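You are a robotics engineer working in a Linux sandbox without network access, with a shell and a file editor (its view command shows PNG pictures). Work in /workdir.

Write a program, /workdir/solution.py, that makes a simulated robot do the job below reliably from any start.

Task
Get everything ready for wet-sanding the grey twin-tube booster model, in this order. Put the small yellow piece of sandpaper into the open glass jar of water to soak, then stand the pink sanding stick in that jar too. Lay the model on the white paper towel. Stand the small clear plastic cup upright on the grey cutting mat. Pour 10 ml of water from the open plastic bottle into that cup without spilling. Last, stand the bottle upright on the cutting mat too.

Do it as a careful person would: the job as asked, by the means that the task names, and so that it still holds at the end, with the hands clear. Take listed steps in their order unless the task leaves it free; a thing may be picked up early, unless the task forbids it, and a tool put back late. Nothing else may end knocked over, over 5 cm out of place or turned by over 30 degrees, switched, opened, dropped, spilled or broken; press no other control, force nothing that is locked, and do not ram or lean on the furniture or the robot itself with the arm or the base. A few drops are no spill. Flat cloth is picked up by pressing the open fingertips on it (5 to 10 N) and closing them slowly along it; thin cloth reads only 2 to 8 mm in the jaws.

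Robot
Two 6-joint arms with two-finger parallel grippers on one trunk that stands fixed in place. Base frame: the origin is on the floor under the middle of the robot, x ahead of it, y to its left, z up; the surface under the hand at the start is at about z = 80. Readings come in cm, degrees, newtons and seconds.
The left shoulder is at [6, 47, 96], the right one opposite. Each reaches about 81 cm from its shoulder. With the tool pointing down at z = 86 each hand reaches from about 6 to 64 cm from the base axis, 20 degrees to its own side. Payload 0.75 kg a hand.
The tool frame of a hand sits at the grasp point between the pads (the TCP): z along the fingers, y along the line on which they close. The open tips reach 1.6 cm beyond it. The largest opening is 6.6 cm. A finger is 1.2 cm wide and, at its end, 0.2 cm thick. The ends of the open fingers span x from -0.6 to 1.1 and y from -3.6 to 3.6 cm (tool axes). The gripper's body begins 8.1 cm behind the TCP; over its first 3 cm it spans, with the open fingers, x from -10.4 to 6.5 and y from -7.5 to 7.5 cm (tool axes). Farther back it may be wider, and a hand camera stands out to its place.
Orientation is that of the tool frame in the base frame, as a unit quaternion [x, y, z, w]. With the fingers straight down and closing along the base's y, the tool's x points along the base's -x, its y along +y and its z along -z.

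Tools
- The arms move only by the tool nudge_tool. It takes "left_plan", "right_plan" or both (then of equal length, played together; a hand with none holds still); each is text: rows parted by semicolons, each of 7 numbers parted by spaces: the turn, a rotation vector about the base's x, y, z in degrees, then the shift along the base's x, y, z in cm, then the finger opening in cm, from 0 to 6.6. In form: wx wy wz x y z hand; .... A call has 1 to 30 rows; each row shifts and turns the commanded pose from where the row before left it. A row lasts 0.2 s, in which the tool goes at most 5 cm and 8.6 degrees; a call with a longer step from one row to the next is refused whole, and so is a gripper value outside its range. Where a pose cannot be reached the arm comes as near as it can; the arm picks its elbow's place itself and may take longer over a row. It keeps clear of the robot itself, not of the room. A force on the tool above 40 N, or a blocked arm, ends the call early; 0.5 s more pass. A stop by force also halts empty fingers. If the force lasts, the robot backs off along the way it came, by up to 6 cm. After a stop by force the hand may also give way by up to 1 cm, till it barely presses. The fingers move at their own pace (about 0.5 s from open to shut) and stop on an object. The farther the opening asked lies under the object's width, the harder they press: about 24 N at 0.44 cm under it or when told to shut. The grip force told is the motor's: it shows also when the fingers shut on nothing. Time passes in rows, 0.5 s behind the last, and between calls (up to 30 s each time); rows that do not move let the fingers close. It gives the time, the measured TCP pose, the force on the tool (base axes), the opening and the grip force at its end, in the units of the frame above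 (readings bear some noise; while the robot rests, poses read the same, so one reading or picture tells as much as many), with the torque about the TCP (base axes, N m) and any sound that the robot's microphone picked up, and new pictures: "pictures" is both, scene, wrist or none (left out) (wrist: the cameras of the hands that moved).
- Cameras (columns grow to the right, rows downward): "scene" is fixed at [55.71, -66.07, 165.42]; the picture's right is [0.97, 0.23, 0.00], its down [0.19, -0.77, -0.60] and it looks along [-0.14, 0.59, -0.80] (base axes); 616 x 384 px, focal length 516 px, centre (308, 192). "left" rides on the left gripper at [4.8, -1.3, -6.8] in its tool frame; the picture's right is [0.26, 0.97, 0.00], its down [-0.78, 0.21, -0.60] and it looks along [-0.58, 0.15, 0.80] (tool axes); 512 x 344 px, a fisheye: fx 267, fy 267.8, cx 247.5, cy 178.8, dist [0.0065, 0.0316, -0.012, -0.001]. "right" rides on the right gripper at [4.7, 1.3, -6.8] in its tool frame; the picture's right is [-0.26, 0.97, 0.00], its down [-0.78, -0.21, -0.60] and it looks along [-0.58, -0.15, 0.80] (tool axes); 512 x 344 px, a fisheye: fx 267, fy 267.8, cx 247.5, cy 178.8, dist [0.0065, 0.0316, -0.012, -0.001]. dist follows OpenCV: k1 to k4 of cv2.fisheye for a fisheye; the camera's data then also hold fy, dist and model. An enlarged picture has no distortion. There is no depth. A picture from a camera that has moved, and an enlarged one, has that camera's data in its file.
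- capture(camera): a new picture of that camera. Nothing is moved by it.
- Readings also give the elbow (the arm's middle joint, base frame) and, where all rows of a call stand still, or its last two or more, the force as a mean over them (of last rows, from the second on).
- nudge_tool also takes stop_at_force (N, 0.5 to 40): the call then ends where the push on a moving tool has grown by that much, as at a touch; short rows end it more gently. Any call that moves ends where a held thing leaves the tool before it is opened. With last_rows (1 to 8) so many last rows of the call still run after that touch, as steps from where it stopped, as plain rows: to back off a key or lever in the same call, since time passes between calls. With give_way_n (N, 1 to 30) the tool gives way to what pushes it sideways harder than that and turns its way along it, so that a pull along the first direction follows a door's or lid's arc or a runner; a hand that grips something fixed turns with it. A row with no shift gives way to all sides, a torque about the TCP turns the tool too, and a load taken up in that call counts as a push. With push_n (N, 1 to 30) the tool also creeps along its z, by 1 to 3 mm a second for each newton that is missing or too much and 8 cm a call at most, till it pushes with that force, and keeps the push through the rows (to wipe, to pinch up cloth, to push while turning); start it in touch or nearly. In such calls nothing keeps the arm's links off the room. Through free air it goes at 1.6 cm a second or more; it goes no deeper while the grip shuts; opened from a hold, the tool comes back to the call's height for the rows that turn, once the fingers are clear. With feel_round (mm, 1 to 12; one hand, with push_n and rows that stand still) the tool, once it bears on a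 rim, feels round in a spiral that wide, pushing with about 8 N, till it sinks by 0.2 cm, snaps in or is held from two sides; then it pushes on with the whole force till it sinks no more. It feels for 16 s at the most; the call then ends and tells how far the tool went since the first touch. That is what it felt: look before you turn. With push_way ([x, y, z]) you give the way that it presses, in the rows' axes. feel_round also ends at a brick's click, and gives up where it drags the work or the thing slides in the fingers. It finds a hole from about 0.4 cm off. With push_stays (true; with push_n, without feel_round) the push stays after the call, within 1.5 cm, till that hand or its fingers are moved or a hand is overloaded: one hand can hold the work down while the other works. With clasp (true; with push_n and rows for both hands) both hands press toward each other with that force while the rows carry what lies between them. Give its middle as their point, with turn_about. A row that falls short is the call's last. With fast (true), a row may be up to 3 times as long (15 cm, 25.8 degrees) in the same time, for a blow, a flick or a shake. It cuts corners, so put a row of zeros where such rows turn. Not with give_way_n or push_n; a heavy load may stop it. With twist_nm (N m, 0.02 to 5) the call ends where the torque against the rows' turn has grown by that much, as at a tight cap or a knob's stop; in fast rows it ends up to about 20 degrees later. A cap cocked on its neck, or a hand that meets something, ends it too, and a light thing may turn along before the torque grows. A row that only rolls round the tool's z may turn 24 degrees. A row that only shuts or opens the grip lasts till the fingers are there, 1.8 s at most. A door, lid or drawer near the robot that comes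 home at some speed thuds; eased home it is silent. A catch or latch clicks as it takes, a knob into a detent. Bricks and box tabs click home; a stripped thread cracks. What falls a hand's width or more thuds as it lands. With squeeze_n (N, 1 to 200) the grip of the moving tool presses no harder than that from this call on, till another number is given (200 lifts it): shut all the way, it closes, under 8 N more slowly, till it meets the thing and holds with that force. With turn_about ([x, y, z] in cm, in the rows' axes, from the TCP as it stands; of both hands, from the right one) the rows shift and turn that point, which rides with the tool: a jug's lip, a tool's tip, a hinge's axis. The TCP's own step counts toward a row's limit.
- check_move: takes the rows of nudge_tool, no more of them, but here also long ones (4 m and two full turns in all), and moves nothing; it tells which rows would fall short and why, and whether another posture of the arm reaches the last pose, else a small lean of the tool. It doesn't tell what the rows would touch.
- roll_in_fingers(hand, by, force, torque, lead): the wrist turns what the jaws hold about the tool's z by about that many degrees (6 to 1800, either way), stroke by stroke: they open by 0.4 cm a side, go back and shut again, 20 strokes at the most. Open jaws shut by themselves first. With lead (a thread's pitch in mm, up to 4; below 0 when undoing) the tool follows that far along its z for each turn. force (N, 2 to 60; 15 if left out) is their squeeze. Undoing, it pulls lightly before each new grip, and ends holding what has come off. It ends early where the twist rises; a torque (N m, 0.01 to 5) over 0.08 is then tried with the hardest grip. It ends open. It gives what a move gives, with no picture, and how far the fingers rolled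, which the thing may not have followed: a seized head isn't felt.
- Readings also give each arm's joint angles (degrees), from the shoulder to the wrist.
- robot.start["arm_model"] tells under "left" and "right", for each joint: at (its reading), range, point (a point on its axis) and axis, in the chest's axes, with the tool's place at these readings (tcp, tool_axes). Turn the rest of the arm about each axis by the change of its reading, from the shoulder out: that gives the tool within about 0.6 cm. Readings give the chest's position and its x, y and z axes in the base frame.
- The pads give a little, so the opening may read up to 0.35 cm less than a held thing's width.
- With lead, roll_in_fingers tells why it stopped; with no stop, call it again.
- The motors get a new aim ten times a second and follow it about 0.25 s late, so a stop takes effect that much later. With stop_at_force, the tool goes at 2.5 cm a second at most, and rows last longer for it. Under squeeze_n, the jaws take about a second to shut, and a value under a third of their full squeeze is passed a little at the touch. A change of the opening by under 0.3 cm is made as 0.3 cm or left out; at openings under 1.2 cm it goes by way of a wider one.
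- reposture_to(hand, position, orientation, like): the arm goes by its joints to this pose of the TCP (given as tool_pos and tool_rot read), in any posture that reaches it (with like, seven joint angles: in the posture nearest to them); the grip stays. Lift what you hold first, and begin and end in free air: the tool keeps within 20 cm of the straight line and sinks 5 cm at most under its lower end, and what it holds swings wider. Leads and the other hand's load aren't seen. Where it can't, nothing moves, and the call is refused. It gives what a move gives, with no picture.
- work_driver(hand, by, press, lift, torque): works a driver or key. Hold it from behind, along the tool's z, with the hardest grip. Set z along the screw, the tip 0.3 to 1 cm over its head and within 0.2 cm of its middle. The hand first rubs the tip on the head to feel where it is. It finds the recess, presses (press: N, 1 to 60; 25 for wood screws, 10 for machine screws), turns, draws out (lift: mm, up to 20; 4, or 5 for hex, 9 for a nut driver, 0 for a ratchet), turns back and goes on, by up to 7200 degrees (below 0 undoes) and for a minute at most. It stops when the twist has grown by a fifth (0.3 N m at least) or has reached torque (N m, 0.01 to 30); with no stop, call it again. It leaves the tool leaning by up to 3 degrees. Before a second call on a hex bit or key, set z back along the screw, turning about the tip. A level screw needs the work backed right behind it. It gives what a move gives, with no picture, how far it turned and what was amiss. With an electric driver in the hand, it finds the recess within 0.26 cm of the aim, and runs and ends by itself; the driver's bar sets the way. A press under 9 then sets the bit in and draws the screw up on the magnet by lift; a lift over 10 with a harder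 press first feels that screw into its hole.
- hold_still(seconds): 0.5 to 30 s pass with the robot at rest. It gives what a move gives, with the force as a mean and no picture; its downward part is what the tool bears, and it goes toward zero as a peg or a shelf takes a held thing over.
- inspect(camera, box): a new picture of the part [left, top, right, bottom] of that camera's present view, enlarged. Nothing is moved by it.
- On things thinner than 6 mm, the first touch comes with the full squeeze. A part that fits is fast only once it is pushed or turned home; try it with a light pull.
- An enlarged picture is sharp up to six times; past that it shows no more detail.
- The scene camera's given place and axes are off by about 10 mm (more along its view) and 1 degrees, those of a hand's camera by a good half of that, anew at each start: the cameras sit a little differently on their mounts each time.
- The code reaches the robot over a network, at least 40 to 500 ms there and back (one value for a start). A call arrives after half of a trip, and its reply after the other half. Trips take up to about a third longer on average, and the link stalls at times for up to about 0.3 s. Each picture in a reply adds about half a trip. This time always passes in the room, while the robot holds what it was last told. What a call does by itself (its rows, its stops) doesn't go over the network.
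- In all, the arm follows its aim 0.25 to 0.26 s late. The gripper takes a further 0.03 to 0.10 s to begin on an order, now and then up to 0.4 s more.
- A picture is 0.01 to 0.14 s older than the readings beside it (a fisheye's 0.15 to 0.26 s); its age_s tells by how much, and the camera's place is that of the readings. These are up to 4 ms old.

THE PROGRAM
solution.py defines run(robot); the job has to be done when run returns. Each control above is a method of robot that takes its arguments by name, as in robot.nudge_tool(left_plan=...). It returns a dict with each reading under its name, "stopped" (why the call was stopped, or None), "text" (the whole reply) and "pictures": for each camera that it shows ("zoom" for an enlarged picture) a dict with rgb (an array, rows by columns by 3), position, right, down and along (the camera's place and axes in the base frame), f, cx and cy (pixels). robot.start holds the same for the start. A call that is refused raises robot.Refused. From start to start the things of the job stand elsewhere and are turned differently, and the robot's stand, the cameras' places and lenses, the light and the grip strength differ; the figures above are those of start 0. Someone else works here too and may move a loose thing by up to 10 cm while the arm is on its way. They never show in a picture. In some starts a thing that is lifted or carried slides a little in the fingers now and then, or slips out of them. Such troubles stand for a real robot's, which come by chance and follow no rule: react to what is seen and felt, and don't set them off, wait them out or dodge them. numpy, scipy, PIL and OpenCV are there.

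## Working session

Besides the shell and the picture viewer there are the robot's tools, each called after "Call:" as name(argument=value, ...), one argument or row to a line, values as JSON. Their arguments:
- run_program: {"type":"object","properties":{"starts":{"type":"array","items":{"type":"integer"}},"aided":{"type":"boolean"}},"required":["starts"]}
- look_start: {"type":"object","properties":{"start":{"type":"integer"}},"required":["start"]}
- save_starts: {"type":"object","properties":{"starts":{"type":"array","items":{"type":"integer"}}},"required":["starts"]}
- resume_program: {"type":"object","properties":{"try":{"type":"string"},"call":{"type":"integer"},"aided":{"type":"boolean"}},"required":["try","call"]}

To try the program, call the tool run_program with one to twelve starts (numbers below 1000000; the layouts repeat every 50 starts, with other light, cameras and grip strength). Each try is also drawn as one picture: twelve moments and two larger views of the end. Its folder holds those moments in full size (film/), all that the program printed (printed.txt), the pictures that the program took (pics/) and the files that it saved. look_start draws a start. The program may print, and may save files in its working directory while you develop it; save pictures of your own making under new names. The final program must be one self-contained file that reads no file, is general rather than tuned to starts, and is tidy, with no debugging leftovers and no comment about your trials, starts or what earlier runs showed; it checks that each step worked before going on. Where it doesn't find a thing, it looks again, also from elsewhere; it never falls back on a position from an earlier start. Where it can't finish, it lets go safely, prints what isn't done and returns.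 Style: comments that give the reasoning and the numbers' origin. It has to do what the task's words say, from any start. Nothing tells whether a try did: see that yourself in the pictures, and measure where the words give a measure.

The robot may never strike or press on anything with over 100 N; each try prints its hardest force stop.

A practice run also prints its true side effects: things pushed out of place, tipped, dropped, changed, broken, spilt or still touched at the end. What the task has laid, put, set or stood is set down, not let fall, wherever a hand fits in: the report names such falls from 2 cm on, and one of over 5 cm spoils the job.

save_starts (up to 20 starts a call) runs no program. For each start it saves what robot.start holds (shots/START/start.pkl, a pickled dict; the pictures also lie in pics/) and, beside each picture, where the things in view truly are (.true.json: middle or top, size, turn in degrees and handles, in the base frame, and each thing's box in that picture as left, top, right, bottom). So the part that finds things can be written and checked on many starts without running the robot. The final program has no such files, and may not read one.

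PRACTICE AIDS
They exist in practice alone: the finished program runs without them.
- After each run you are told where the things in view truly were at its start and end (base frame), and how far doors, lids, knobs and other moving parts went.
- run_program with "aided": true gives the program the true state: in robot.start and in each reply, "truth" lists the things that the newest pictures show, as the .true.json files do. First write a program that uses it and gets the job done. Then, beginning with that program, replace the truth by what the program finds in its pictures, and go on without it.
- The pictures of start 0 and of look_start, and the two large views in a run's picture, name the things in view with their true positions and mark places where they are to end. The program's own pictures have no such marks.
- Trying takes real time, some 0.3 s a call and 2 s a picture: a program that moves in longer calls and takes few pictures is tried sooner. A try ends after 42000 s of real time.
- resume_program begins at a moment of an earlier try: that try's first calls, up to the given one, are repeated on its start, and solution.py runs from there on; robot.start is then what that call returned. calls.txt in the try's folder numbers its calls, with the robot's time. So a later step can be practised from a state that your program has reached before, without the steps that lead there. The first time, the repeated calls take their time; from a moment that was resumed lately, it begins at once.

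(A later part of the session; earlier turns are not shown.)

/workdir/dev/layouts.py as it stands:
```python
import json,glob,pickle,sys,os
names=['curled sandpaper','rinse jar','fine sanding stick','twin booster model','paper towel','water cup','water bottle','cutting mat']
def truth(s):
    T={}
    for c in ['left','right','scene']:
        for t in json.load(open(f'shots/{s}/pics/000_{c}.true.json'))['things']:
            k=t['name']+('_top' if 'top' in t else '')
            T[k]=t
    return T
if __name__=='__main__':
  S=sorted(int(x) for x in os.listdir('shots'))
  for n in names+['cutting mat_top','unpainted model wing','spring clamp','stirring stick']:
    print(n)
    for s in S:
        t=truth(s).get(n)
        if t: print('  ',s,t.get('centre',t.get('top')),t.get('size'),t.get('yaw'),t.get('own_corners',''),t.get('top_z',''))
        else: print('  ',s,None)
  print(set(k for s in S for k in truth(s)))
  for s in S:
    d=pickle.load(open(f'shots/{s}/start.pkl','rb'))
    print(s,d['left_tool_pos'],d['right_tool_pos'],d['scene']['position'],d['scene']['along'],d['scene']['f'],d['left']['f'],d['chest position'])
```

```bash
cd /workdir; cat > dev/lay2.py <<'E'
import pickle,os,numpy as np
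from layouts import truth
S=sorted(int(x) for x in os.listdir('shots'))
for s in S:
    d=pickle.load(open(f'shots/{s}/start.pkl','rb'))
    T=truth(s)
    P=d['pictures'] if 'pictures' in d else d
    f=lambda n:(T[n]['centre'][:2] if n in T else None)
    print(s,'L',d['left_tool_pos'],'R',d['right_tool_pos'],'cam',P['scene']['position'],P['scene']['f'],P['left']['f'],P['scene']['rgb'].shape,d['chest position'], d['arm_model']['left']['point'][1])
    print('     paper',f('curled sandpaper'),'jar',f('rinse jar'),'stick',f('fine sanding stick'),T['fine sanding stick']['yaw'],'cup',f('water cup'),'bot',f('water bottle'),'model',f('twin booster model'),T['twin booster model']['yaw'])
E
python3 dev/lay2.py; python3 -c "
import pickle
d=pickle.load(open('shots/0/start.pkl','rb')); print(d.keys())"
```

```text
0 L [27.73, 8.58, 105.99] R [31.66, -15.9, 105.98] cam [ 55.71 -66.07 165.42] 515.7 267.0 (384, 616, 3) [0.0, -0.0, 96.0] [6.0, 47.0, 0.0]
     paper [33.5, -16.5] jar [34.8, -9.7] stick [31.9, 6.3] -98.0 cup [45.5, 7.7] bot [43.5, -3.9] model [60.3, -10.3] -126.0
1 L [28.09, 7.27, 105.99] R [32.44, -26.42, 106.16] cam [ 66.66 -83.84 146.79] 517.7 267.0 (384, 616, 3) [-0.01, -0.0, 96.01] [6.0, 47.0, 0.0]
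     paper [33.5, -21.5] jar [44.6, -23.8] stick [27.1, 0.3] -149.0 cup [39.1, -4.8] bot [34.8, 11.2] model [60.3, -15.3] -126.0
2 L [28.29, 6.38, 105.88] R [34.77, -23.26, 106.11] cam [ 84.58 -55.84 162.21] 422.4 267.0 (384, 616, 3) [-0.01, -0.02, 95.99] [6.0, 47.0, 0.0]
     paper [33.5, -16.5] jar [44.2, -3.1] stick [23.2, -12.9] 67.0 cup [34.4, 3.0] bot [45.5, 12.6] model [60.3, -10.3] -126.0
3 L [28.48, 5.52, 105.88] R [35.75, -21.71, 106.07] cam [ 81.81 -59.32 158.21] 371.6 267.0 (384, 616, 3) [0.01, -0.01, 96.02] [6.0, 47.0, 0.0]
     paper [33.5, -16.5] jar [41.7, -13.8] stick [29.0, 6.8] -133.0 cup [45.5, -2.8] bot [38.4, 22.2] model [60.3, -10.4] -126.0
4 L [27.93, 7.97, 105.95] R [33.05, -25.65, 109.73] cam [  84.97 -111.61  158.14] 527.5 267.0 (384, 616, 3) [-0.0, 0.0, 96.01] [6.0, 47.0, 0.0]
     paper [33.5, -21.5] jar [45.2, -13.5] stick [31.6, 1.5] -96.0 cup [43.3, 0.7] bot [43.8, 12.4] model [60.3, -15.3] -126.0
5 L [27.19, 10.14, 105.95] R [31.46, -16.27, 105.99] cam [ 79.53 -92.3  180.78] 527.5 267.0 (384, 616, 3) [-0.01, -0.01, 96.02] [6.0, 47.0, 0.0]
     paper [33.5, -16.5] jar [43.2, -17.6] stick [27.5, 7.4] 102.0 cup [41.8, -2.7] bot [46.5, 19.4] model [60.3, -10.3] -126.0
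6 L [28.11, 7.29, 105.9] R [28.94, -20.49, 114.76] cam [ 81.3  -77.95 148.31] 462.8 267.0 (384, 616, 3) [-0.01, -0.01, 95.99] [6.0, 47.0, 0.0]
     paper [33.5, -21.5] jar [42.5, -20.3] stick [25.7, -10.1] 147.0 cup [45.5, 7.7] bot [41.9, -4.6] model [60.3, -15.3] -126.0
7 L [28.45, 5.84, 109.74] R [27.07, -22.8, 114.93] cam [ 74.36 -89.36 143.27] 527.5 267.0 (384, 616, 3) [0.0, 0.0, 96.01] [6.0, 47.0, 0.0]
     paper [33.5, -21.5] jar [35.3, -14.4] stick [24.5, 1.5] -127.0 cup [33.7, 5.4] bot [42.5, 3.9] model [60.3, -15.4] -126.0
8 L [28.57, 4.92, 105.82] R [31.78, -15.63, 106.06] cam [ 44.09 -86.72 141.55] 521.8 267.0 (384, 616, 3) [-0.01, 0.0, 96.0] [6.0, 47.0, 0.0]
     paper [33.5, -16.5] jar [44.8, -13.3] stick [30.0, 8.1] -3.0 cup [35.9, -1.0] bot [45.1, 12.8] model [60.3, -10.3] -126.0
9 L [27.48, 9.28, 108.78] R [35.44, -22.23, 106.04] cam [ 72.62 -75.94 144.62] 481.4 267.0 (384, 616, 3) [-0.01, -0.01, 96.0] [6.0, 47.0, 0.0]
     paper [33.5, -16.5] jar [44.9, -18.0] stick [32.2, 3.4] 91.0 cup [45.2, -1.8] bot [45.1, 18.1] model [60.3, -10.4] -126.0
10 L [27.27, 9.89, 111.13] R [31.58, -16.13, 106.04] cam [ 68.31  48.65 165.55] 527.5 267.0 (384, 616, 3) [0.01, 0.0, 96.01] [6.0, 47.0, 0.0]
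     paper [33.5, -16.5] jar [32.3, -8.5] stick [26.0, 5.7] -94.0 cup [39.6, 1.7] bot [41.2, 22.2] model [60.3, -10.4] -126.0
11 L [28.99, -0.16, 105.72] R [30.97, -28.13, 110.15] cam [  57.55 -123.81  163.98] 527.5 267.0 (384, 616, 3) [0.0, 0.02, 96.0] [6.0, 47.0, 0.0]
     paper [33.5, -21.5] jar [42.1, -20.3] stick [25.3, -9.7] 89.0 cup [33.7, -11.9] bot [38.4, -2.6] model [60.3, -15.4] -126.0
12 L [27.8, 8.34, 108.63] R [30.18, -18.61, 110.27] cam [  80.01 -101.43  170.12] 527.5 267.0 (384, 616, 3) [-0.01, -0.01, 96.0] [6.0, 47.0, 0.0]
     paper [33.5, -16.5] jar [27.5, -9.3] stick [31.2, 2.8] 164.0 cup [42.4, -8.1] bot [45.0, 14.1] model [60.3, -10.4] -126.0
13 L [27.95, 7.79, 105.99] R [40.49, -32.58, 106.1] cam [ 83.77 -76.67 148.56] 450.4 267.0 (384, 616, 3) [-0.02, -0.01, 95.99] [6.0, 47.0, 0.0]
     paper [38.5, -21.5] jar [40.1, -10.5] stick [30.4, -1.6] -120.0 cup [41.3, -0.4] bot [48.0, 15.2] model [65.3, -15.4] -126.0
14 L [27.49, 9.34, 106.01] R [30.91, -17.25, 106.12] cam [ 77.54 -70.78 152.2 ] 428.2 267.0 (384, 616, 3) [0.01, 0.01, 95.99] [6.0, 47.0, 0.0]
     paper [33.5, -16.5] jar [38.0, -6.2] stick [25.6, 7.7] 140.0 cup [46.9, 7.5] bot [45.6, 15.8] model [60.3, -10.3] -126.0
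15 L [27.75, 8.32, 106.0] R [30.27, -18.41, 111.03] cam [ 53.72 -86.92 146.16] 527.5 267.0 (384, 616, 3) [-0.0, -0.0, 96.0] [6.0, 47.0, 0.0]
     paper [33.5, -16.5] jar [41.2, -13.3] stick [25.1, -16.3] 59.0 cup [41.3, 1.2] bot [27.1, 5.9] model [60.3, -10.3] -126.0
16 L [27.02, 10.5, 108.7] R [30.43, -18.16, 109.53] cam [ 68.65 -83.02 139.93] 527.5 267.0 (384, 616, 3) [-0.0, -0.0, 95.99] [6.0, 47.0, 0.0]
     paper [33.5, -16.5] jar [42.1, -7.0] stick [25.0, -6.5] 140.0 cup [46.9, 12.3] bot [38.9, 17.7] model [60.3, -10.3] -126.0
17 L [28.04, 7.37, 105.96] R [32.45, -14.12, 106.03] cam [ 36.38 -83.36 138.39] 490.8 267.0 (384, 616, 3) [-0.02, -0.0, 96.01] [6.0, 47.0, 0.0]
     paper [33.5, -16.5] jar [37.4, 2.9] stick [33.5, -10.6] -11.0 cup [45.9, 3.8] bot [41.7, 19.8] model [60.3, -10.3] -126.0
18 L [27.37, 9.75, 108.22] R [31.69, -15.72, 105.97] cam [ 79.44  41.86 160.63] 527.5 267.0 (384, 616, 3) [-0.0, -0.0, 96.02] [6.0, 47.0, 0.0]
     paper [33.5, -16.5] jar [45.5, -9.1] stick [28.0, -7.5] -163.0 cup [39.7, 1.9] bot [37.7, 15.7] model [60.3, -10.4] -126.0
19 L [28.93, 2.84, 105.91] R [32.03, -26.94, 112.78] cam [ 46.54 -86.21 149.46] 527.5 267.0 (384, 616, 3) [-0.0, 0.02, 95.99] [6.0, 47.0, 0.0]
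     paper [33.5, -16.5] jar [33.8, -2.7] stick [24.8, 10.4] 89.0 cup [41.7, -13.3] bot [43.4, -0.1] model [60.3, -10.3] -126.0
20 L [27.56, 9.18, 105.99] R [31.01, -17.12, 110.26] cam [ 61.24 -61.08 167.16] 493.3 267.0 (384, 616, 3) [0.02, 0.02, 96.01] [6.0, 47.0, 0.0]
     paper [33.5, -16.5] jar [30.4, -7.3] stick [26.6, 5.9] -143.0 cup [39.8, -2.8] bot [30.3, 18.9] model [60.3, -10.4] -126.0
21 L [27.74, 8.5, 105.95] R [36.14, -25.98, 106.06] cam [ 86.32 -73.28 141.65] 474.5 267.0 (384, 616, 3) [-0.01, 0.0, 95.99] [6.0, 47.0, 0.0]
     paper [33.5, -16.5] jar [40.5, -11.8] stick [27.2, 4.6] -22.0 cup [43.0, -1.7] bot [38.2, 14.8] model [60.3, -10.3] -126.0
22 L [28.41, 5.87, 105.92] R [34.85, -30.95, 106.12] cam [ 72.18  30.09 170.24] 527.5 267.0 (384, 616, 3) [-0.01, 0.01, 96.0] [6.0, 47.0, 0.0]
     paper [38.5, -21.5] jar [50.2, -21.5] stick [29.8, -15.2] -119.0 cup [45.0, -7.5] bot [40.3, 7.4] model [65.3, -15.4] -126.0
23 L [28.44, 5.48, 105.93] R [35.52, -22.14, 106.05] cam [ 85.56 -75.45 145.74] 438.4 267.0 (384, 616, 3) [0.0, -0.0, 96.01] [6.0, 47.0, 0.0]
     paper [33.5, -21.5] jar [35.3, -10.3] stick [27.3, -7.2] -77.0 cup [38.5, -2.6] bot [27.2, 10.4] model [60.3, -15.4] -126.0
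24 L [28.13, 7.11, 105.94] R [31.04, -17.05, 106.03] cam [ 70.29 -55.41 168.37] 392.5 267.0 (384, 616, 3) [-0.0, 0.01, 96.0] [6.0, 47.0, 0.0]
     paper [33.5, -16.5] jar [40.1, -13.7] stick [29.2, 1.3] 5.0 cup [46.5, 0.7] bot [40.4, 9.9] model [60.3, -10.3] -126.0
25 L [27.28, 10.01, 110.18] R [27.21, -10.02, 106.01] cam [ 30.13 -78.95 141.44] 504.2 267.0 (384, 616, 3) [-0.0, 0.0, 96.0] [6.0, 47.0, 0.0]
     paper [33.5, -11.5] jar [43.7, -6.6] stick [27.5, 7.3] 145.0 cup [40.8, 3.7] bot [43.5, 26.5] model [60.3, -5.4] -126.0
26 L [28.69, 4.65, 107.86] R [40.12, -35.97, 108.62] cam [  69.85 -118.67  160.69] 527.5 267.0 (384, 616, 3) [-0.0, 0.01, 96.01] [6.0, 47.0, 0.0]
     paper [38.5, -21.5] jar [47.4, -17.2] stick [34.2, -10.0] 53.0 cup [50.5, -4.3] bot [45.2, 6.5] model [65.3, -15.3] -126.0
27 L [28.68, 4.54, 105.88] R [35.06, -22.84, 108.6] cam [ 68.26  56.23 156.67] 527.5 267.0 (384, 616, 3) [-0.01, -0.0, 96.01] [6.0, 47.0, 0.0]
     paper [33.5, -16.5] jar [45.6, -5.7] stick [24.9, 11.4] 82.0 cup [31.8, -6.1] bot [38.5, 3.2] model [60.3, -10.4] -126.0
28 L [29.03, 1.24, 105.84] R [33.04, -30.1, 106.13] cam [ 74.04  40.29 161.81] 527.5 267.0 (384, 616, 3) [0.0, 0.0, 96.0] [6.0, 47.0, 0.0]
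     paper [33.5, -21.5] jar [45.3, -21.4] stick [25.5, -12.4] 52.0 cup [39.0, -8.0] bot [34.1, 11.3] model [60.3, -15.4] -126.0
29 L [28.47, 5.39, 105.84] R [28.17, -21.51, 113.79] cam [ 38.3  -79.62 152.77] 487.2 267.0 (384, 616, 3) [-0.02, -0.01, 96.01] [6.0, 47.0, 0.0]
     paper [38.5, -21.5] jar [46.0, -23.5] stick [34.4, -14.7] 15.0 cup [44.1, -4.6] bot [41.9, 18.5] model [65.3, -15.4] -126.0
30 L [26.61, 11.57, 111.7] R [32.11, -14.96, 106.07] cam [ 65.23 -77.58 145.63] 522.5 267.0 (384, 616, 3) [0.0, -0.01, 95.99] [6.0, 47.0, 0.0]
     paper [33.5, -11.5] jar [44.2, -8.3] stick [28.2, 11.6] 114.0 cup [45.6, 3.1] bot [45.4, 12.8] model [60.3, -5.4] -126.0
31 L [28.48, 5.52, 105.98] R [31.65, -27.33, 113.82] cam [ 67.05 -84.3  146.45] 527.5 267.0 (384, 616, 3) [0.0, -0.0, 95.99] [6.0, 47.0, 0.0]
     paper [38.5, -21.5] jar [39.7, -12.9] stick [30.3, -15.5] 82.0 cup [43.4, -4.5] bot [45.8, 16.2] model [65.3, -15.4] -126.0
32 L [28.0, 7.72, 105.83] R [26.27, -12.35, 111.87] cam [ 64.95 -69.36 158.69] 498.1 267.0 (384, 616, 3) [-0.02, 0.01, 95.99] [6.0, 47.0, 0.0]
     paper [33.5, -16.5] jar [42.6, -9.4] stick [29.5, -1.7] -147.0 cup [47.2, 12.7] bot [27.5, 13.1] model [60.3, -10.3] -126.0
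33 L [27.6, 9.01, 108.68] R [30.94, -17.26, 106.09] cam [ 73.45 -77.4  141.95] 492.9 267.0 (384, 616, 3) [0.01, -0.01, 96.01] [6.0, 47.0, 0.0]
     paper [33.5, -16.5] jar [28.2, -6.2] stick [27.5, 1.3] -12.0 cup [44.2, -0.9] bot [38.6, 24.1] model [60.3, -10.3] -126.0
34 L [28.39, 5.91, 105.87] R [35.5, -30.75, 106.1] cam [ 63.98 -93.02 141.76] 527.5 267.0 (384, 616, 3) [-0.01, 0.01, 96.02] [6.0, 47.0, 0.0]
     paper [38.5, -21.5] jar [44.2, -13.4] stick [30.6, -2.2] 3.0 cup [42.6, -3.1] bot [39.8, 4.4] model [65.3, -15.4] -126.0
dict_keys(['stopped', 'text', 'time', 'left_tool_pos', 'left_tool_rot', 'left_force', 'left_moment', 'left_gripper_width', 'left_finger_force', 'left_joint angles', 'left_elbow', 'right_tool_pos', 'right_tool_rot', 'right_force', 'right_moment', 'right_gripper_width', 'right_finger_force', 'right_joint angles', 'right_elbow', 'chest position', 'chest axes', 'pictures', 'arm_model'])
```

```bash
cd /workdir; cat > solution.py <<'E'
import numpy as np, os, sys, pickle, time
def run(robot):
    print(os.getcwd(), [a for a in dir(robot) if not a.startswith('_')])
    tr = robot.start['truth']
    print(type(tr)); print(tr)
    things = tr if isinstance(tr, list) else tr.get('things', tr)
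    for box in ([236,215,280,265],[240,170,305,235],[250,120,310,185],[325,135,365,170],[280,130,365,215],[340,185,460,295],[200,260,330,384]):
        t=time.time()
        r = robot.inspect(camera='scene', box=box)
        p = r['pictures']['zoom']
        print(time.time()-t, r['text'][:200], {k:(v.shape if k=='rgb' else v) for k,v in p.items()})
    print(r.keys())
    print(r['text'])
    for box in ([220,30,360,120],[360,0,480,70],[240,160,390,270]):
        r = robot.inspect(camera='right', box=box)
        p = r['pictures']['zoom']
        print({k:(v.shape if k=='rgb' else v) for k,v in p.items()})
E
```

```text
(no output)
```

Call:
run_program(
  starts=[0],
  aided=true,
)

```text
start 0: the program ran to its end; ended at 4 s after 10 calls; force stops 0; side effects: none; picture: runs/003_start0/film.png
truly, at the start (base frame, cm): curled sandpaper middle [33.5, -16.5, 80.2], its own corners [[33.5, -13.6, 80.0], [30.8, -17.6, 80.0], [33.6, -19.4, 80.0], [36.2, -15.4, 80.0]], 100% lying open; rinse jar middle [34.8, -9.7, 83.7], turned -178.0 degrees; fine sanding stick middle [31.9, 6.3, 80.4], turned -98.0 degrees; twin booster model middle [60.3, -10.3, 81.8], turned -126.0 degrees; paper towel middle [41.0, -37.0, 80.0], its own corners [[32.4, -23.5, 80.3], [34.1, -51.4, 80.1], [49.6, -50.5, 80.0], [47.9, -22.6, 80.3]], 100% lying open; water cup middle [45.5, 7.7, 81.9], turned 168.0 degrees; cutting mat top [67.5, -9.0, 80.2], turned -90.0 degrees; water bottle middle [43.5, -3.9, 88.1], turned 44.0 degrees; unpainted model wing middle [55.0, 22.5, 80.2], turned -95.0 degrees; stirring stick middle [51.5, 32.0, 80.1], turned -87.0 degrees; black clamp handle middle [62.5, 15.5, 80.7], turned to -0.0 degrees (shut 0.0, open 40.0);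 cutting mat middle [67.2, -14.9, 80.1], turned -90.0 degrees; spring clamp middle [63.7, 16.7, 80.6], turned -52.0 degrees
truly, at the end (base frame, cm): curled sandpaper middle [33.5, -16.5, 80.2], its own corners [[33.5, -13.6, 80.0], [30.8, -17.6, 80.0], [33.6, -19.4, 80.0], [36.2, -15.4, 80.0]], 100% lying open; rinse jar middle [34.8, -9.7, 83.7], turned -178.0 degrees; fine sanding stick middle [31.9, 6.3, 80.4], turned -98.0 degrees; twin booster model middle [60.3, -10.3, 81.8], turned -126.0 degrees; paper towel middle [41.0, -37.0, 80.0], its own corners [[32.4, -23.5, 80.3], [34.1, -51.4, 80.1], [49.6, -50.5, 80.0], [47.9, -22.6, 80.3]], 100% lying open; water cup middle [45.5, 7.7, 81.9], turned 168.0 degrees; cutting mat top [67.5, -9.0, 80.2], turned -90.0 degrees; water bottle middle [43.5, -3.9, 88.1], turned 44.0 degrees; unpainted model wing middle [55.0, 22.5, 80.2], turned -95.0 degrees; stirring stick middle [51.5, 32.0, 80.1], turned -87.0 degrees; black clamp handle middle [62.5, 15.5, 80.7], turned to -0.0 degrees (shut 0.0, open 40.0); cutting mat middle [67.2, -14.9, 80.1], turned -90.0 degrees; spring clamp middle [63.7, 16.7, 80.6], turned -52.0 degrees
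truly, parts that move: black clamp handle turns from 0 (shut) to 40 (open) degrees: -0 at the start, -0 to -0 on the way, -0 at the end
498161315918 5.91 times; it has an f, cx and cy of its own {'position': array([ 55.71, -66.07, 165.42]), 'right': array([0.9722, 0.2341, 0.    ]), 'down': array([ 0.1864, -0.7742, -0.6049]), 'along': array([-0.1416,  0.5881, -0.7963]), 'f': 3046.8, 'cx': 473.4, 'cy': 425.4, 'age_s': 0.05, 'rgb': (384, 616, 3)}
0.678321361541748 10.97 times; it has an f, cx and cy of its own {'position': array([ 55.71, -66.07, 165.42]), 'right': array([0.9722, 0.2341, 0.    ]), 'down': array([ 0.1864, -0.7742, -0.6049]), 'along': array([-0.1416,  0.5881, -0.7963]), 'f': 5658.4, 'cx': -97.9, 'cy': 625.4, 'age_s': 0.025, 'rgb': (384, 616, 3)}
0.736180305480957 4.52 times; it has an f, cx and cy of its own {'position': array([ 55.71, -66.07, 165.42]), 'right': array([0.9722, 0.2341, 0.    ]), 'down': array([ 0.1864, -0.7742, -0.6049]), 'along': array([-0.1416,  0.5881, -0.7963]), 'f': 2329.9, 'cx': 242.5, 'cy': 280.1, 'age_s': 0.024, 'rgb': (384, 616, 3)}
0.6611251831054688 3.49 times; it has an f, cx and cy of its own {'position': array([ 55.71, -66.07, 165.42]), 'right': array([0.9722, 0.2341, 0.    ]), 'down': array([ 0.1864, -0.7742, -0.6049]), 'along': array([-0.1416,  0.5881, -0.7963]), 'f': 1800.4, 'cx': -13.2, 'cy': 24.4, 'age_s': 0.023, 'rgb': (384, 616, 3)}
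0.6403651237487793 3.10 times; it has an f, cx and cy of its own {'position': array([ 55.71, -66.07, 165.42]), 'right': array([0.9722, 0.2341, 0.    ]), 'down': array([ 0.1864, -0.7742, -0.6049]), 'along': array([-0.1416,  0.5881, -0.7963]), 'f': 1597.1, 'cx': 441.2, 'cy': -210.6, 'age_s': 0.031, 'rgb': (384, 616, 3)}
dict_keys(['stopped', 'text', '3.10 times; it has an f, cx and cy of its own', 'truth', 'pictures'])
3.10 times; it has an f, cx and cy of its own
{'position': array([ 27.03, -14.59, 112.85]), 'right': array([ 0.2545,  0.967 , -0.0101]), 'down': array([ 0.7792, -0.1988,  0.5945]), 'along': array([ 0.5728, -0.1591, -0.804 ]), 'f': 832.7, 'cx': 95.4, 'cy': 623.6, 'age_s': 0.22, 'rgb': (512, 512, 3)}
{'position': array([ 27.03, -14.59, 112.86]), 'right': array([ 0.2544,  0.967 , -0.01  ]), 'down': array([ 0.7792, -0.1988,  0.5945]), 'along': array([ 0.5729, -0.1591, -0.804 ]), 'f': 531.1, 'cx': -251.9, 'cy': 669.9, 'age_s': 0.219, 'rgb': (512, 512, 3)}
{'position': array([ 27.03, -14.59, 112.86]), 'right': array([ 0.2544,  0.967 , -0.01  ]), 'down': array([ 0.7792, -0.1988,  0.5945]), 'along': array([ 0.5729, -0.1591, -0.804 ]), 'f': 796.4, 'cx': 23.2, 'cy': 130.7, 'age_s': 0.218, 'rgb': (512, 512, 3)}
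```

```bash
cd /workdir; ls -R runs/003_start0; head -c 5000 runs/003_start0/printed.txt; cat runs/003_start0/calls.txt; cat > dev/mont.py <<'E'
import sys,cv2,numpy as np
# usage: mont.py out cols scale files...
out,cols,sc=sys.argv[1],int(sys.argv[2]),float(sys.argv[3])
ims=[cv2.imread(f) for f in sys.argv[4:]]
ims=[cv2.resize(i,None,fx=sc,fy=sc,interpolation=cv2.INTER_CUBIC if sc>1 else cv2.INTER_AREA) for i in ims]
h=max(i.shape[0] for i in ims);w=max(i.shape[1] for i in ims)
rows=(len(ims)+cols-1)//cols
M=np.zeros((rows*h,cols*w,3),np.uint8)
for k,(i,f) in enumerate(zip(ims,sys.argv[4:])):
    r,c=divmod(k,cols); M[r*h:r*h+i.shape[0],c*w:c*w+i.shape[1]]=i
    cv2.putText(M,'/'.join(f.split('/')[-3:]).replace('/pics','')[-40:],(c*w+3,r*h+14),0,0.45,(0,0,255),1)
cv2.imwrite(out,M)
E
python3 dev/mont.py dev/m.png 3 1 runs/003_start0/pics/*zoom*.png
```

```text
runs/003_start0:
calls.txt
film
film.png
pics
printed.txt
solution.py

runs/003_start0/film:
00_0s.png
01_0s.png
02_0s.png
03_0s.png
04_0s.png
05_0s.png
06_4s.png
07_4s.png
08_4s.png
09_4s.png
10_4s.png
11_4s.png

runs/003_start0/pics:
000_left.json
000_left.png
000_right.json
000_right.png
000_scene.json
000_scene.png
001_zoom.json
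001_zoom.png
002_zoom.json
002_zoom.png
003_zoom.json
003_zoom.png
004_zoom.json
004_zoom.png
005_zoom.json
005_zoom.png
006_zoom.json
006_zoom.png
007_zoom.json
007_zoom.png
008_zoom.json
008_zoom.png
009_zoom.json
009_zoom.png
010_zoom.json
010_zoom.png
/workdir/runs/003_start0 ['Refused', 'start']
<class 'list'>
[{'name': 'curled sandpaper', 'centre': [33.5, -16.5, 80.2], 'corners': [[36.2, -15.4, 80.0], [33.5, -13.6, 80.0], [30.8, -17.6, 80.0], [33.6, -19.4, 80.0]], 'top_z': 80.5, 'own_corners': [[33.5, -13.6, 80.0], [30.8, -17.6, 80.0], [33.6, -19.4, 80.0], [36.2, -15.4, 80.0]], 'lies_open': 1.0}, {'name': 'rinse jar', 'centre': [34.8, -9.7, 83.7], 'size': [6.0, 6.0, 7.4], 'yaw': -178.0, 'tilt': 0, 'foot_top_z': [80.0, 87.4]}, {'name': 'fine sanding stick', 'centre': [31.9, 6.3, 80.4], 'size': [14.0, 1.9, 0.8], 'yaw': -98.0, 'tilt': 0, 'foot_top_z': [80.0, 80.8]}, {'name': 'twin booster model', 'centre': [60.3, -10.3, 81.8], 'size': [22.2, 7.5, 3.3], 'yaw': -126.0, 'tilt': 0, 'foot_top_z': [80.2, 83.5]}, {'name': 'paper towel', 'centre': [41.0, -37.0, 80.0], 'corners': [[49.6, -50.5, 80.0], [47.9, -22.6, 80.3], [32.4, -23.5, 80.3], [34.1, -51.4, 80.1]], 'top_z': 80.3, 'own_corners': [[32.4, -23.5, 80.3], [34.1, -51.4, 80.1], [49.6, -50.5, 80.0], [47.9, -22.6, 80.3]], 'lies_open': 1.0}, {'name': 'water cup', 'centre': [45.5, 7.7, 81.9], 'size': [4.5, 4.4, 3.8], 'yaw': 168.0, 'tilt': 0, 'foot_top_z': [80.0, 83.8]}, {'name': 'cutting mat', 'top': [67.5, -9.0, 80.2], 'size': [30.0, 30.0], 'yaw': -90.0}, {'name': 'water bottle', 'centre': [43.5, -3.9, 88.1], 'size': [6.2, 6.2, 16.3], 'yaw': 44.0, 'tilt': 0, 'foot_top_z': [80.0, 96.3]}, {'name': 'unpainted model wing', 'centre': [55.0, 22.5, 80.2], 'size': [9.0, 5.6, 0.4], 'yaw': -95.0, 'tilt': 0, 'foot_top_z': [80.0, 80.4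]}, {'name': 'stirring stick', 'centre': [51.5, 32.0, 80.1], 'size': [14.0, 0.6, 0.2], 'yaw': -87.0, 'tilt': 0, 'foot_top_z': [80.0, 80.2]}, {'name': 'black clamp handle', 'centre': [62.5, 15.5, 80.7], 'moves': 'turns', 'axis': [0.0, 0.0, -1.0], 'pivot': [63.5, 15.7, 80.6], 'now': -0.0, 'shut_open': [0.0, 40.0]}, {'name': 'cutting mat', 'centre': [67.2, -14.9, 80.1], 'size': [48.4, 33.1, 0.2], 'yaw': -90.0, 'tilt': 0, 'foot_top_z': [80.0, 80.2]}, {'name': 'spring clamp', 'centre': [63.7, 16.7, 80.6], 'size': [7.4, 2.8, 1.3], 'yaw': -52.0, 'tilt': 0, 'foot_top_z': [80.0, 81.3]}]
0.7031500339508057 7.68 times; it has an f, cx and cy of its own {'position': array([ 55.71, -66.07, 165.42]), 'right': array([0.9722, 0.2341, 0.    ]), 'down': array([ 0.1864, -0.7742, -0.6049]), 'along': array([-0.1416,  0.5881, -0.7963]), 'f': 3960.9, 'cx': 692.0, 'cy': -176.6, 'age_s': 0.033, 'rgb': (384, 616, 3)}
0.7474260330200195 5.91 times; it has an f, cx and cy of its own {'position': array([ 55.71, -66.07, 165.42]), 'right': array([0.9722, 0.2341, 0.    ]), 'down': array([ 0.1864, -0.7742, -0.6049]), 'along': array([-0.1416,  0.5881, -0.7963]), 'f': 3046.8, 'cx': 517.7, 'cy': 130.0, 'age_s': 0.041, 'rgb': (384, 616, 3)}
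0.6515498161315918 5.91 times; it has an f, cx and cy of its own {'position': array([ 55.71, -66.07, 165.42]), 'right': array([0.9722, 0.2341, 0.    ]), 'down': array([ 0.1864, -0.7742, -0.6049]), 'along': array([-0.1416,  0.5881, -0.7963]), 'f': 3046.8, 'cx': 473.4, 'cy': 425.4, 'age_s': 0.05, 'rgb': (384, 616, 3)}
0.678321361541748 10.97 times; it has an f, cx and cy of its own {'position': array([ 55.71, -66.07, 165.42]), 'right': array([0.9722, 0.2341, 0.    ]), 'down': array([ 0.1864, -0.7742, -0.6049]), 'along': array([-0.1416,  0.5881, -0.7963]), 'f': 5658.4, 'cx': -97.9, 'cy': 625.4, 'age_s': 0.025, 'rgb': (384, 616, 3)}
0.736180305480957 4.52 times; it has an f, cx and cy of its own {'position': array([ 55.71, -66.07, 165.42]), 'right': array([0.9722, 0.2341, 0.    ]), 'down': array([ 0.1864, -0.7742, -0.6049]), 'along': array([-0.1416,  0.5881, -0.7963]), 'f': 2329.9, 'cx': 242.5, 'cy': 280.1, 'age_s': 0.024, 'rgb': (384, 616, 3)}
0.6611251831054688 3.49 times; it has an f, cx and cy of its own {'position': array([ 55.71, -66.07, 165.42]), 'right': array([0.9722, 0.2341, 0.    ]), 'down': array([ 0.1864, -0.7742, -0.6049]), 'along': array([-0.1416,  0.5881, -0.7963]), 'f': 1800.4, 'cx': -13.2, 'cy': 24.4, 'age_s': 0.023, 'rgb': (384, 616, 3)}
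0.6403651237487793 3.10 times; it has an f, cx and cy of its own {'position': array([ 55.71, -66.07, 165.42]), 'right': array([0.9722, 0.2341, 0.    ]), 'down': array([ 0.1864, -0.7742, -0.6049]), 'along': array([-0.1416,  0.5881, -0.7963]), 'f': 1597.1, 'cx': 441.2, 'cy': -210.6, 'age_s': 0.031, 'rgb': (384, 616, 3)}
dict_keys(['stopped', 'text', '3.10 times; it has an f, cx and cy of its own', 'truth', 'pictures'])
3.10 times; it has an f, cx and cy of its own
{'position': array([ 27.03, -14.59, 112.85]), 'right': array([ 0.2545,  0.967 , -0.0101]), 'down': array([ 0.7792, -0.1988,  0.5945]), 'along': array([ 0.5728, -0.1591, -0.804 ]), 'f': 832.7, 'cx': 95.4, 'cy': 623.6, 'age_s': 0.22, 'rgb': (512, 512, 3)}
{'position': array([ 27.03, -14.59, 112.86]), 'right': array([ 0.2544,  0.967 , -0.01  ]), 'down': array([ 0.7792, -0.1988,  0.5945]), 'along': array([ 0.5729, -0.1591, -0.804 ]), 'f': 531.1, 'cx': -251.9, 'cy': 669.9, 'age_s': 0.219, '1 0.1 s inspect
2 0.6 s inspect
3 1.0 s inspect
4 1.4 s inspect
5 1.8 s inspect
6 2.2 s inspect
7 2.6 s inspect
8 3.0 s inspect
9 3.4 s inspect
10 3.8 s inspect
```

View /workdir/dev/m.png

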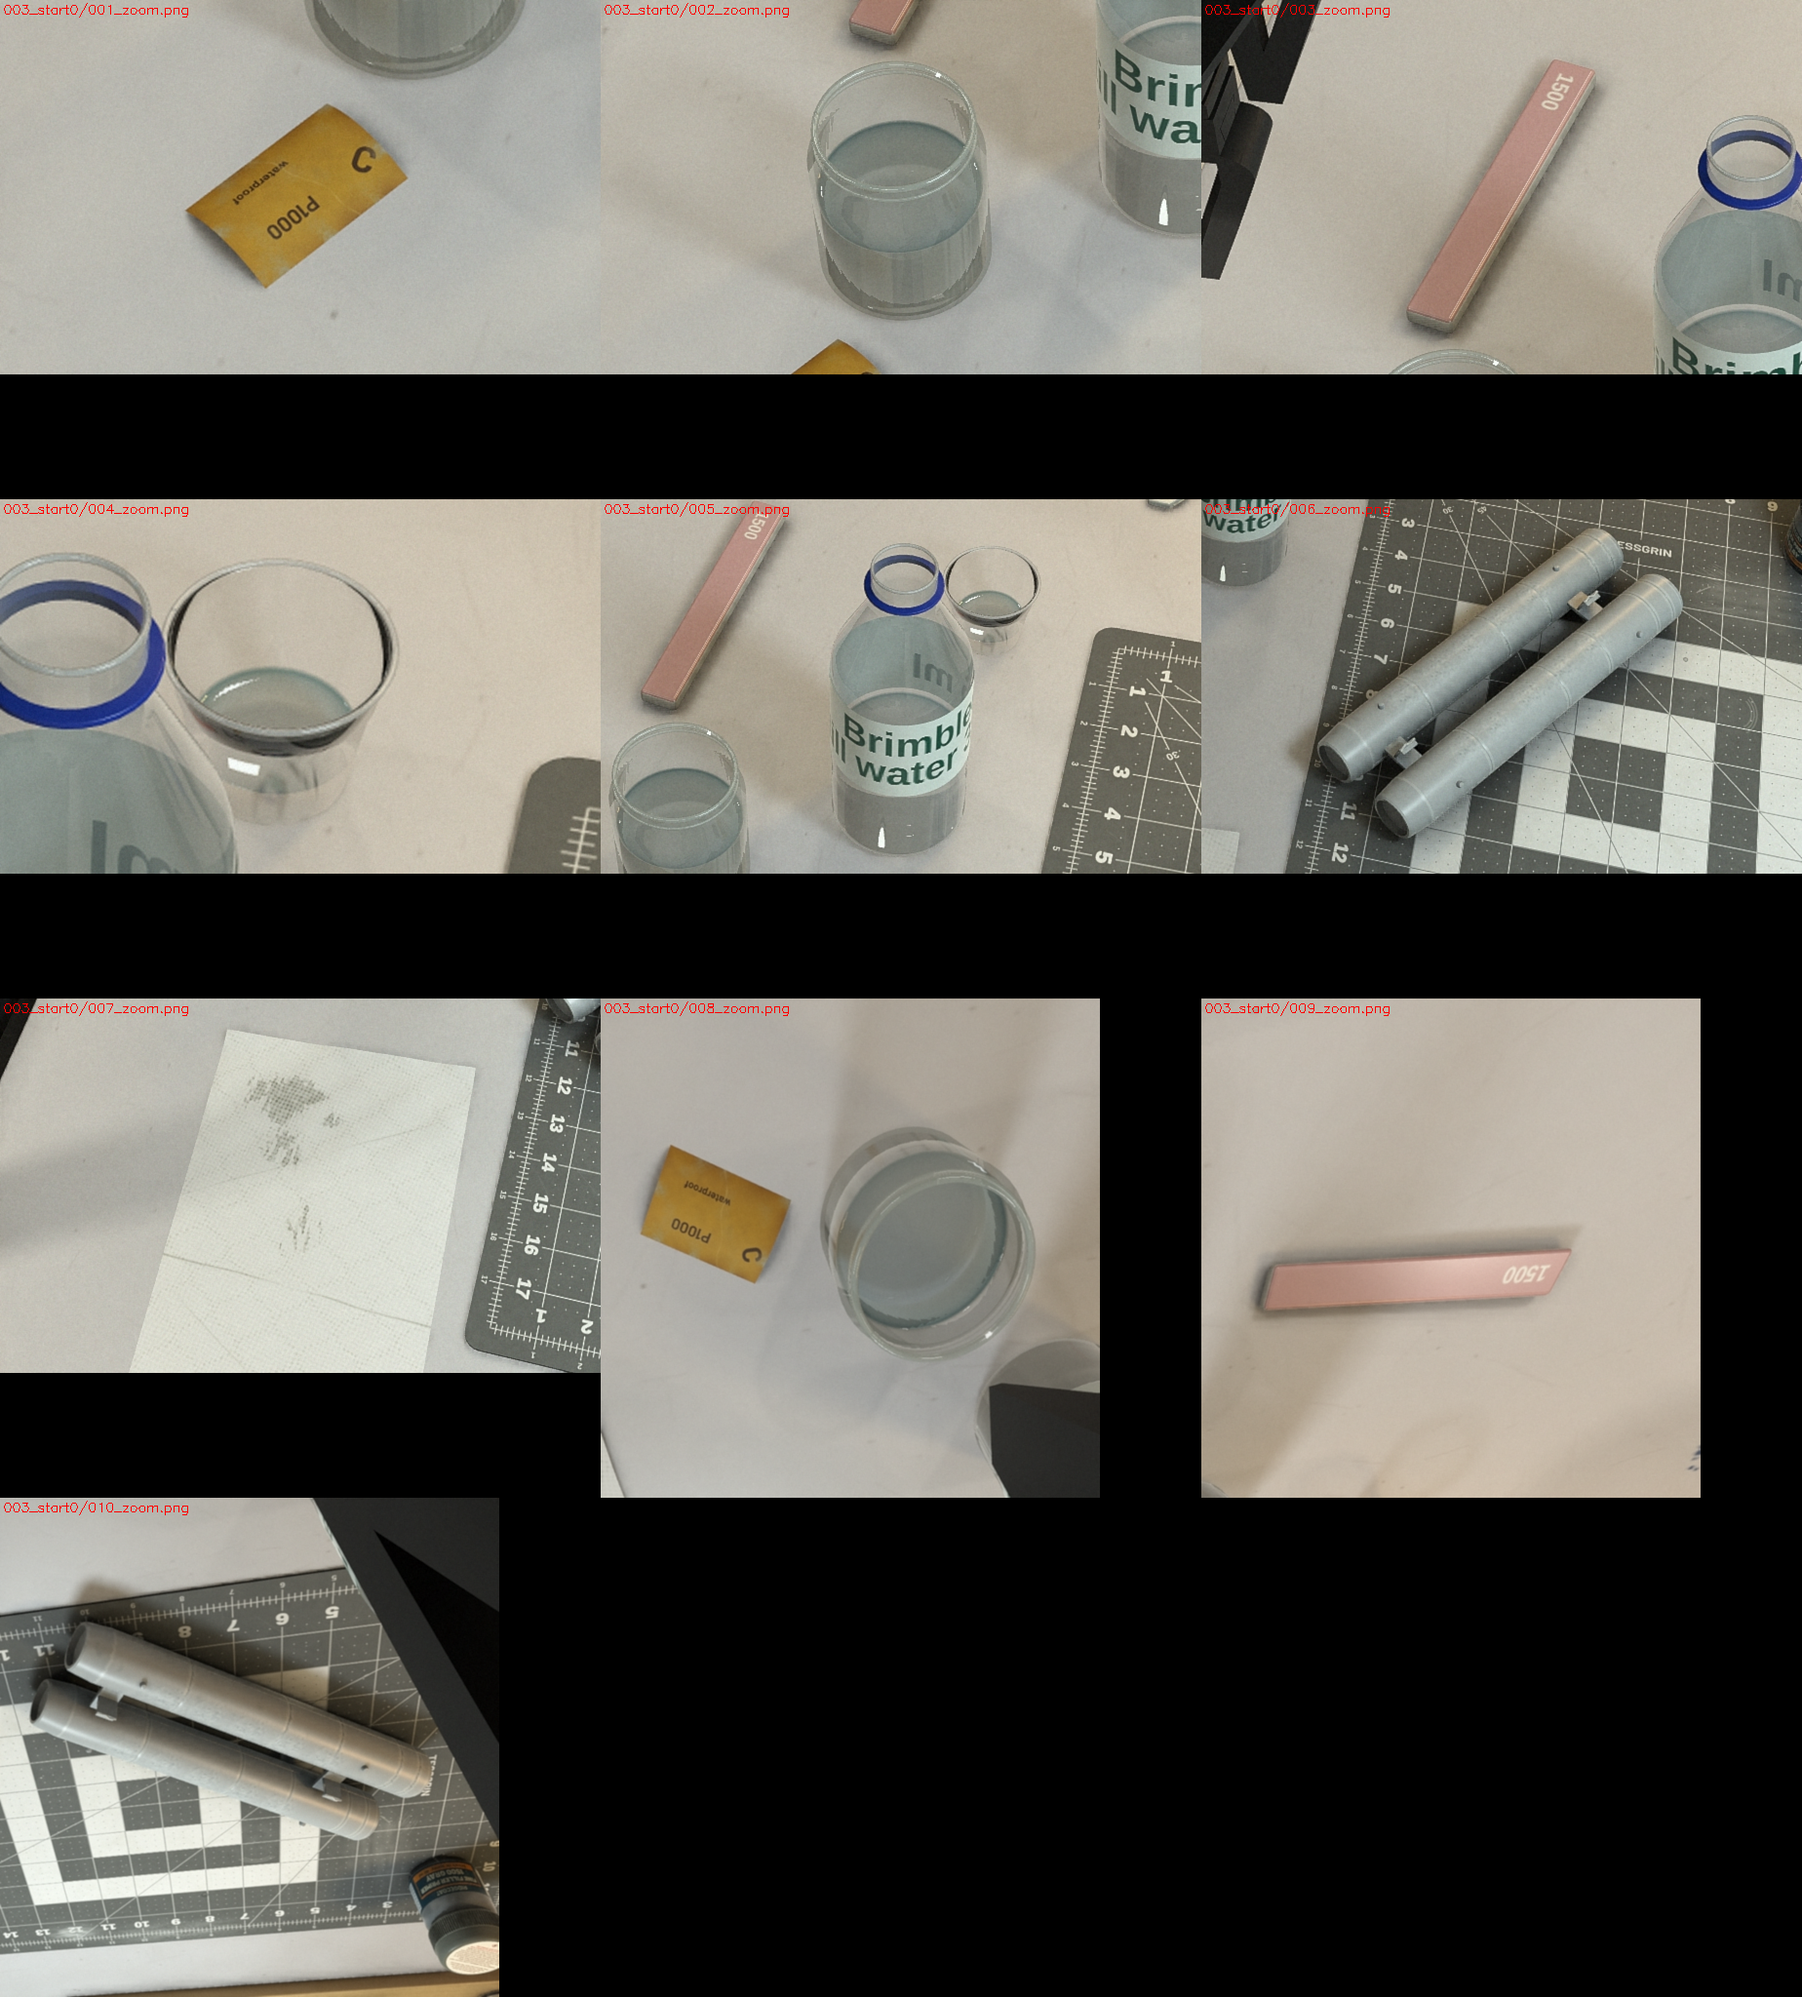

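```bash
cd /workdir; cat > dev/rec.py <<'E'
"""dev only: wraps robot, records every call + reply to log.pkl in the run folder"""
import pickle, os, numpy as np
class Rec:
    def __init__(s, robot):
        s._r=robot; s.start=robot.start; s.Refused=robot.Refused; s.n=0
        s.f=open('log.pkl','wb'); s._dump('start',{},robot.start)
    def _dump(s,name,kw,r):
        pickle.dump((s.n,name,kw,r),s.f); s.f.flush()
    def note(s,tag,**kw):
        pickle.dump((s.n,'note',dict(tag=tag,**kw),None),s.f); s.f.flush()
    def __getattr__(s,name):
        fn=getattr(s._r,name)
        def call(**kw):
            s.n+=1
            r=fn(**kw); s._dump(name,kw,r); return r
        return call
def load(run):
    import glob
    if isinstance(run,int): run=glob.glob('/workdir/runs/%03d_*'%run)[0]
    out=[]
    with open(run+'/log.pkl','rb') as f:
        while True:
            try: out.append(pickle.load(f))
            except EOFError: return out
E
cat > dev/base.py <<'E'
import numpy as np, cv2
from scipy.spatial.transform import Rotation as Rot
def rv(v): return Rot.from_rotvec(np.radians(v)).as_matrix()
def lg(R): return np.degrees(Rot.from_matrix(R).as_rotvec())
DOWN=np.diag([-1.,1,-1])
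def orient(az,tilt,roll=0):
    """fingers lean toward azimuth az by tilt; roll about tool z"""
    return rv([0,0,az])@rv([0,-tilt,0])@DOWN@rv([0,0,roll])
def pose(r,h): return np.array(r[h+'_tool_pos']),Rot.from_quat(r[h+'_tool_rot']).as_matrix()
def project(c,P):
    P=np.asarray(P,float); d=P-c['position']
    x,y,z=d@c['right'],d@c['down'],d@c['along']
    if c.get('model')=='fisheye':
        r=np.hypot(x,y)+1e-9; t=np.arctan2(r,z); k=c['dist']; t2=t*t
        s=t*(1+t2*(k[0]+t2*(k[1]+t2*(k[2]+t2*k[3]))))/r
        return np.stack([c['f']*x*s+c['cx'],c['fy']*y*s+c['cy']],-1)
    return np.stack([c['f']*x/z+c['cx'],c['f']*y/z+c['cy']],-1)
class Bot:
    def __init__(s,robot):
        s.r=robot; s.last=robot.start; s.cmd={h:pose(robot.start,h) for h in('left','right')}; s.open={h:robot.start[h+'_gripper_width'] for h in('left','right')}
    def move(s,h,p=None,R=None,w=None,step=3,turn=6,rest=2,**kw):
        p0,R0=s.cmd[h]
        p=p0 if p is None else np.array(p,float); R=R0 if R is None else R
        if w is not None: s.open[h]=w
        d=p-p0; a=lg(R@R0.T)
        n=int(max(1,np.ceil(np.linalg.norm(d)/step),np.ceil(np.linalg.norm(a)/turn)))
        rows=[[*a/n,*d/n,s.open[h]]]*n+[[0]*6+[s.open[h]]]*rest
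        for i in range(0,len(rows),30):
            k=dict(kw)
            if i+30<len(rows): k.pop('pictures',None)
            r=s.r.nudge_tool(**{h+'_plan':';'.join(' '.join('%.4f'%v for v in x) for x in rows[i:i+30])},**k)
            if r['stopped']: print('STOP',r['stopped']); break
        s.cmd[h]=(p,R); s.last=r
        pm,Rm=pose(r,h)
        print(h,'t',r['time'],'cmd',p.round(2),'err',(pm-p).round(2),lg(Rm@R.T).round(2),'q',r[h+'_joint angles'],'F',r[h+'_force'],'w',r[h+'_gripper_width'],r[h+'_finger_force'])
        return r
    def zoom(s,cam,c,P,half):
        u,v=project(c,P)
        H,W=c['rgb'].shape[:2]
        return s.r.inspect(camera=cam,box=[int(max(0,u-half)),int(max(0,v-half)),int(min(W,u+half)),int(min(H,v+half))])['pictures']['zoom']
E
cat > solution.py <<'E'
import sys; sys.path.insert(0,'/workdir/dev')
from base import *; from rec import Rec
def run(robot):
    robot=Rec(robot); b=Bot(robot); sc=robot.start['pictures']['scene']
    for P in ([60,-25,80],[74,-25,80],[60,-2,80],[74,-2,80],[67,-14,80]):
        b.zoom('scene',sc,P,60)
    r=b.move('right',pictures='wrist'); print(r['text'])
    r=b.move('right',pictures='wrist')
    r=b.move('right',pictures='wrist')
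    b.move('right',[35,-22,108],DOWN,pictures='wrist')
    for p,az,t,ro in [([45,-22,105],30,0,0),([50,-22,100],30,10,0),([55,-20,95],30,25,0),([55,-20,95],30,25,40),([55,-20,95],30,25,0),([55,-20,95],30,25,-40),([55,-20,95],30,25,0),
          ([58,-22,100],30,45,0),([62,-22,100],30,45,90),([62,-22,100],30,45,150),([55,-25,100],0,30,90),([55,-25,100],60,30,-30),([50,-28,92],20,5,0),([50,-28,92],20,-15,0),([50,-28,92],20,5,0),([45,-22,105],30,0,0)]:
        r=b.move('right',p,orient(az,t,ro),pictures='wrist')
        b.zoom('scene',sc,np.array(p)-orient(az,t,ro)[:,2]*7,85)
    print(robot.check_move(right_plan='0 0 0 30 0 0 6.6; 0 0 90 0 0 0 6.6'))
E
```

```text
(no output)
```

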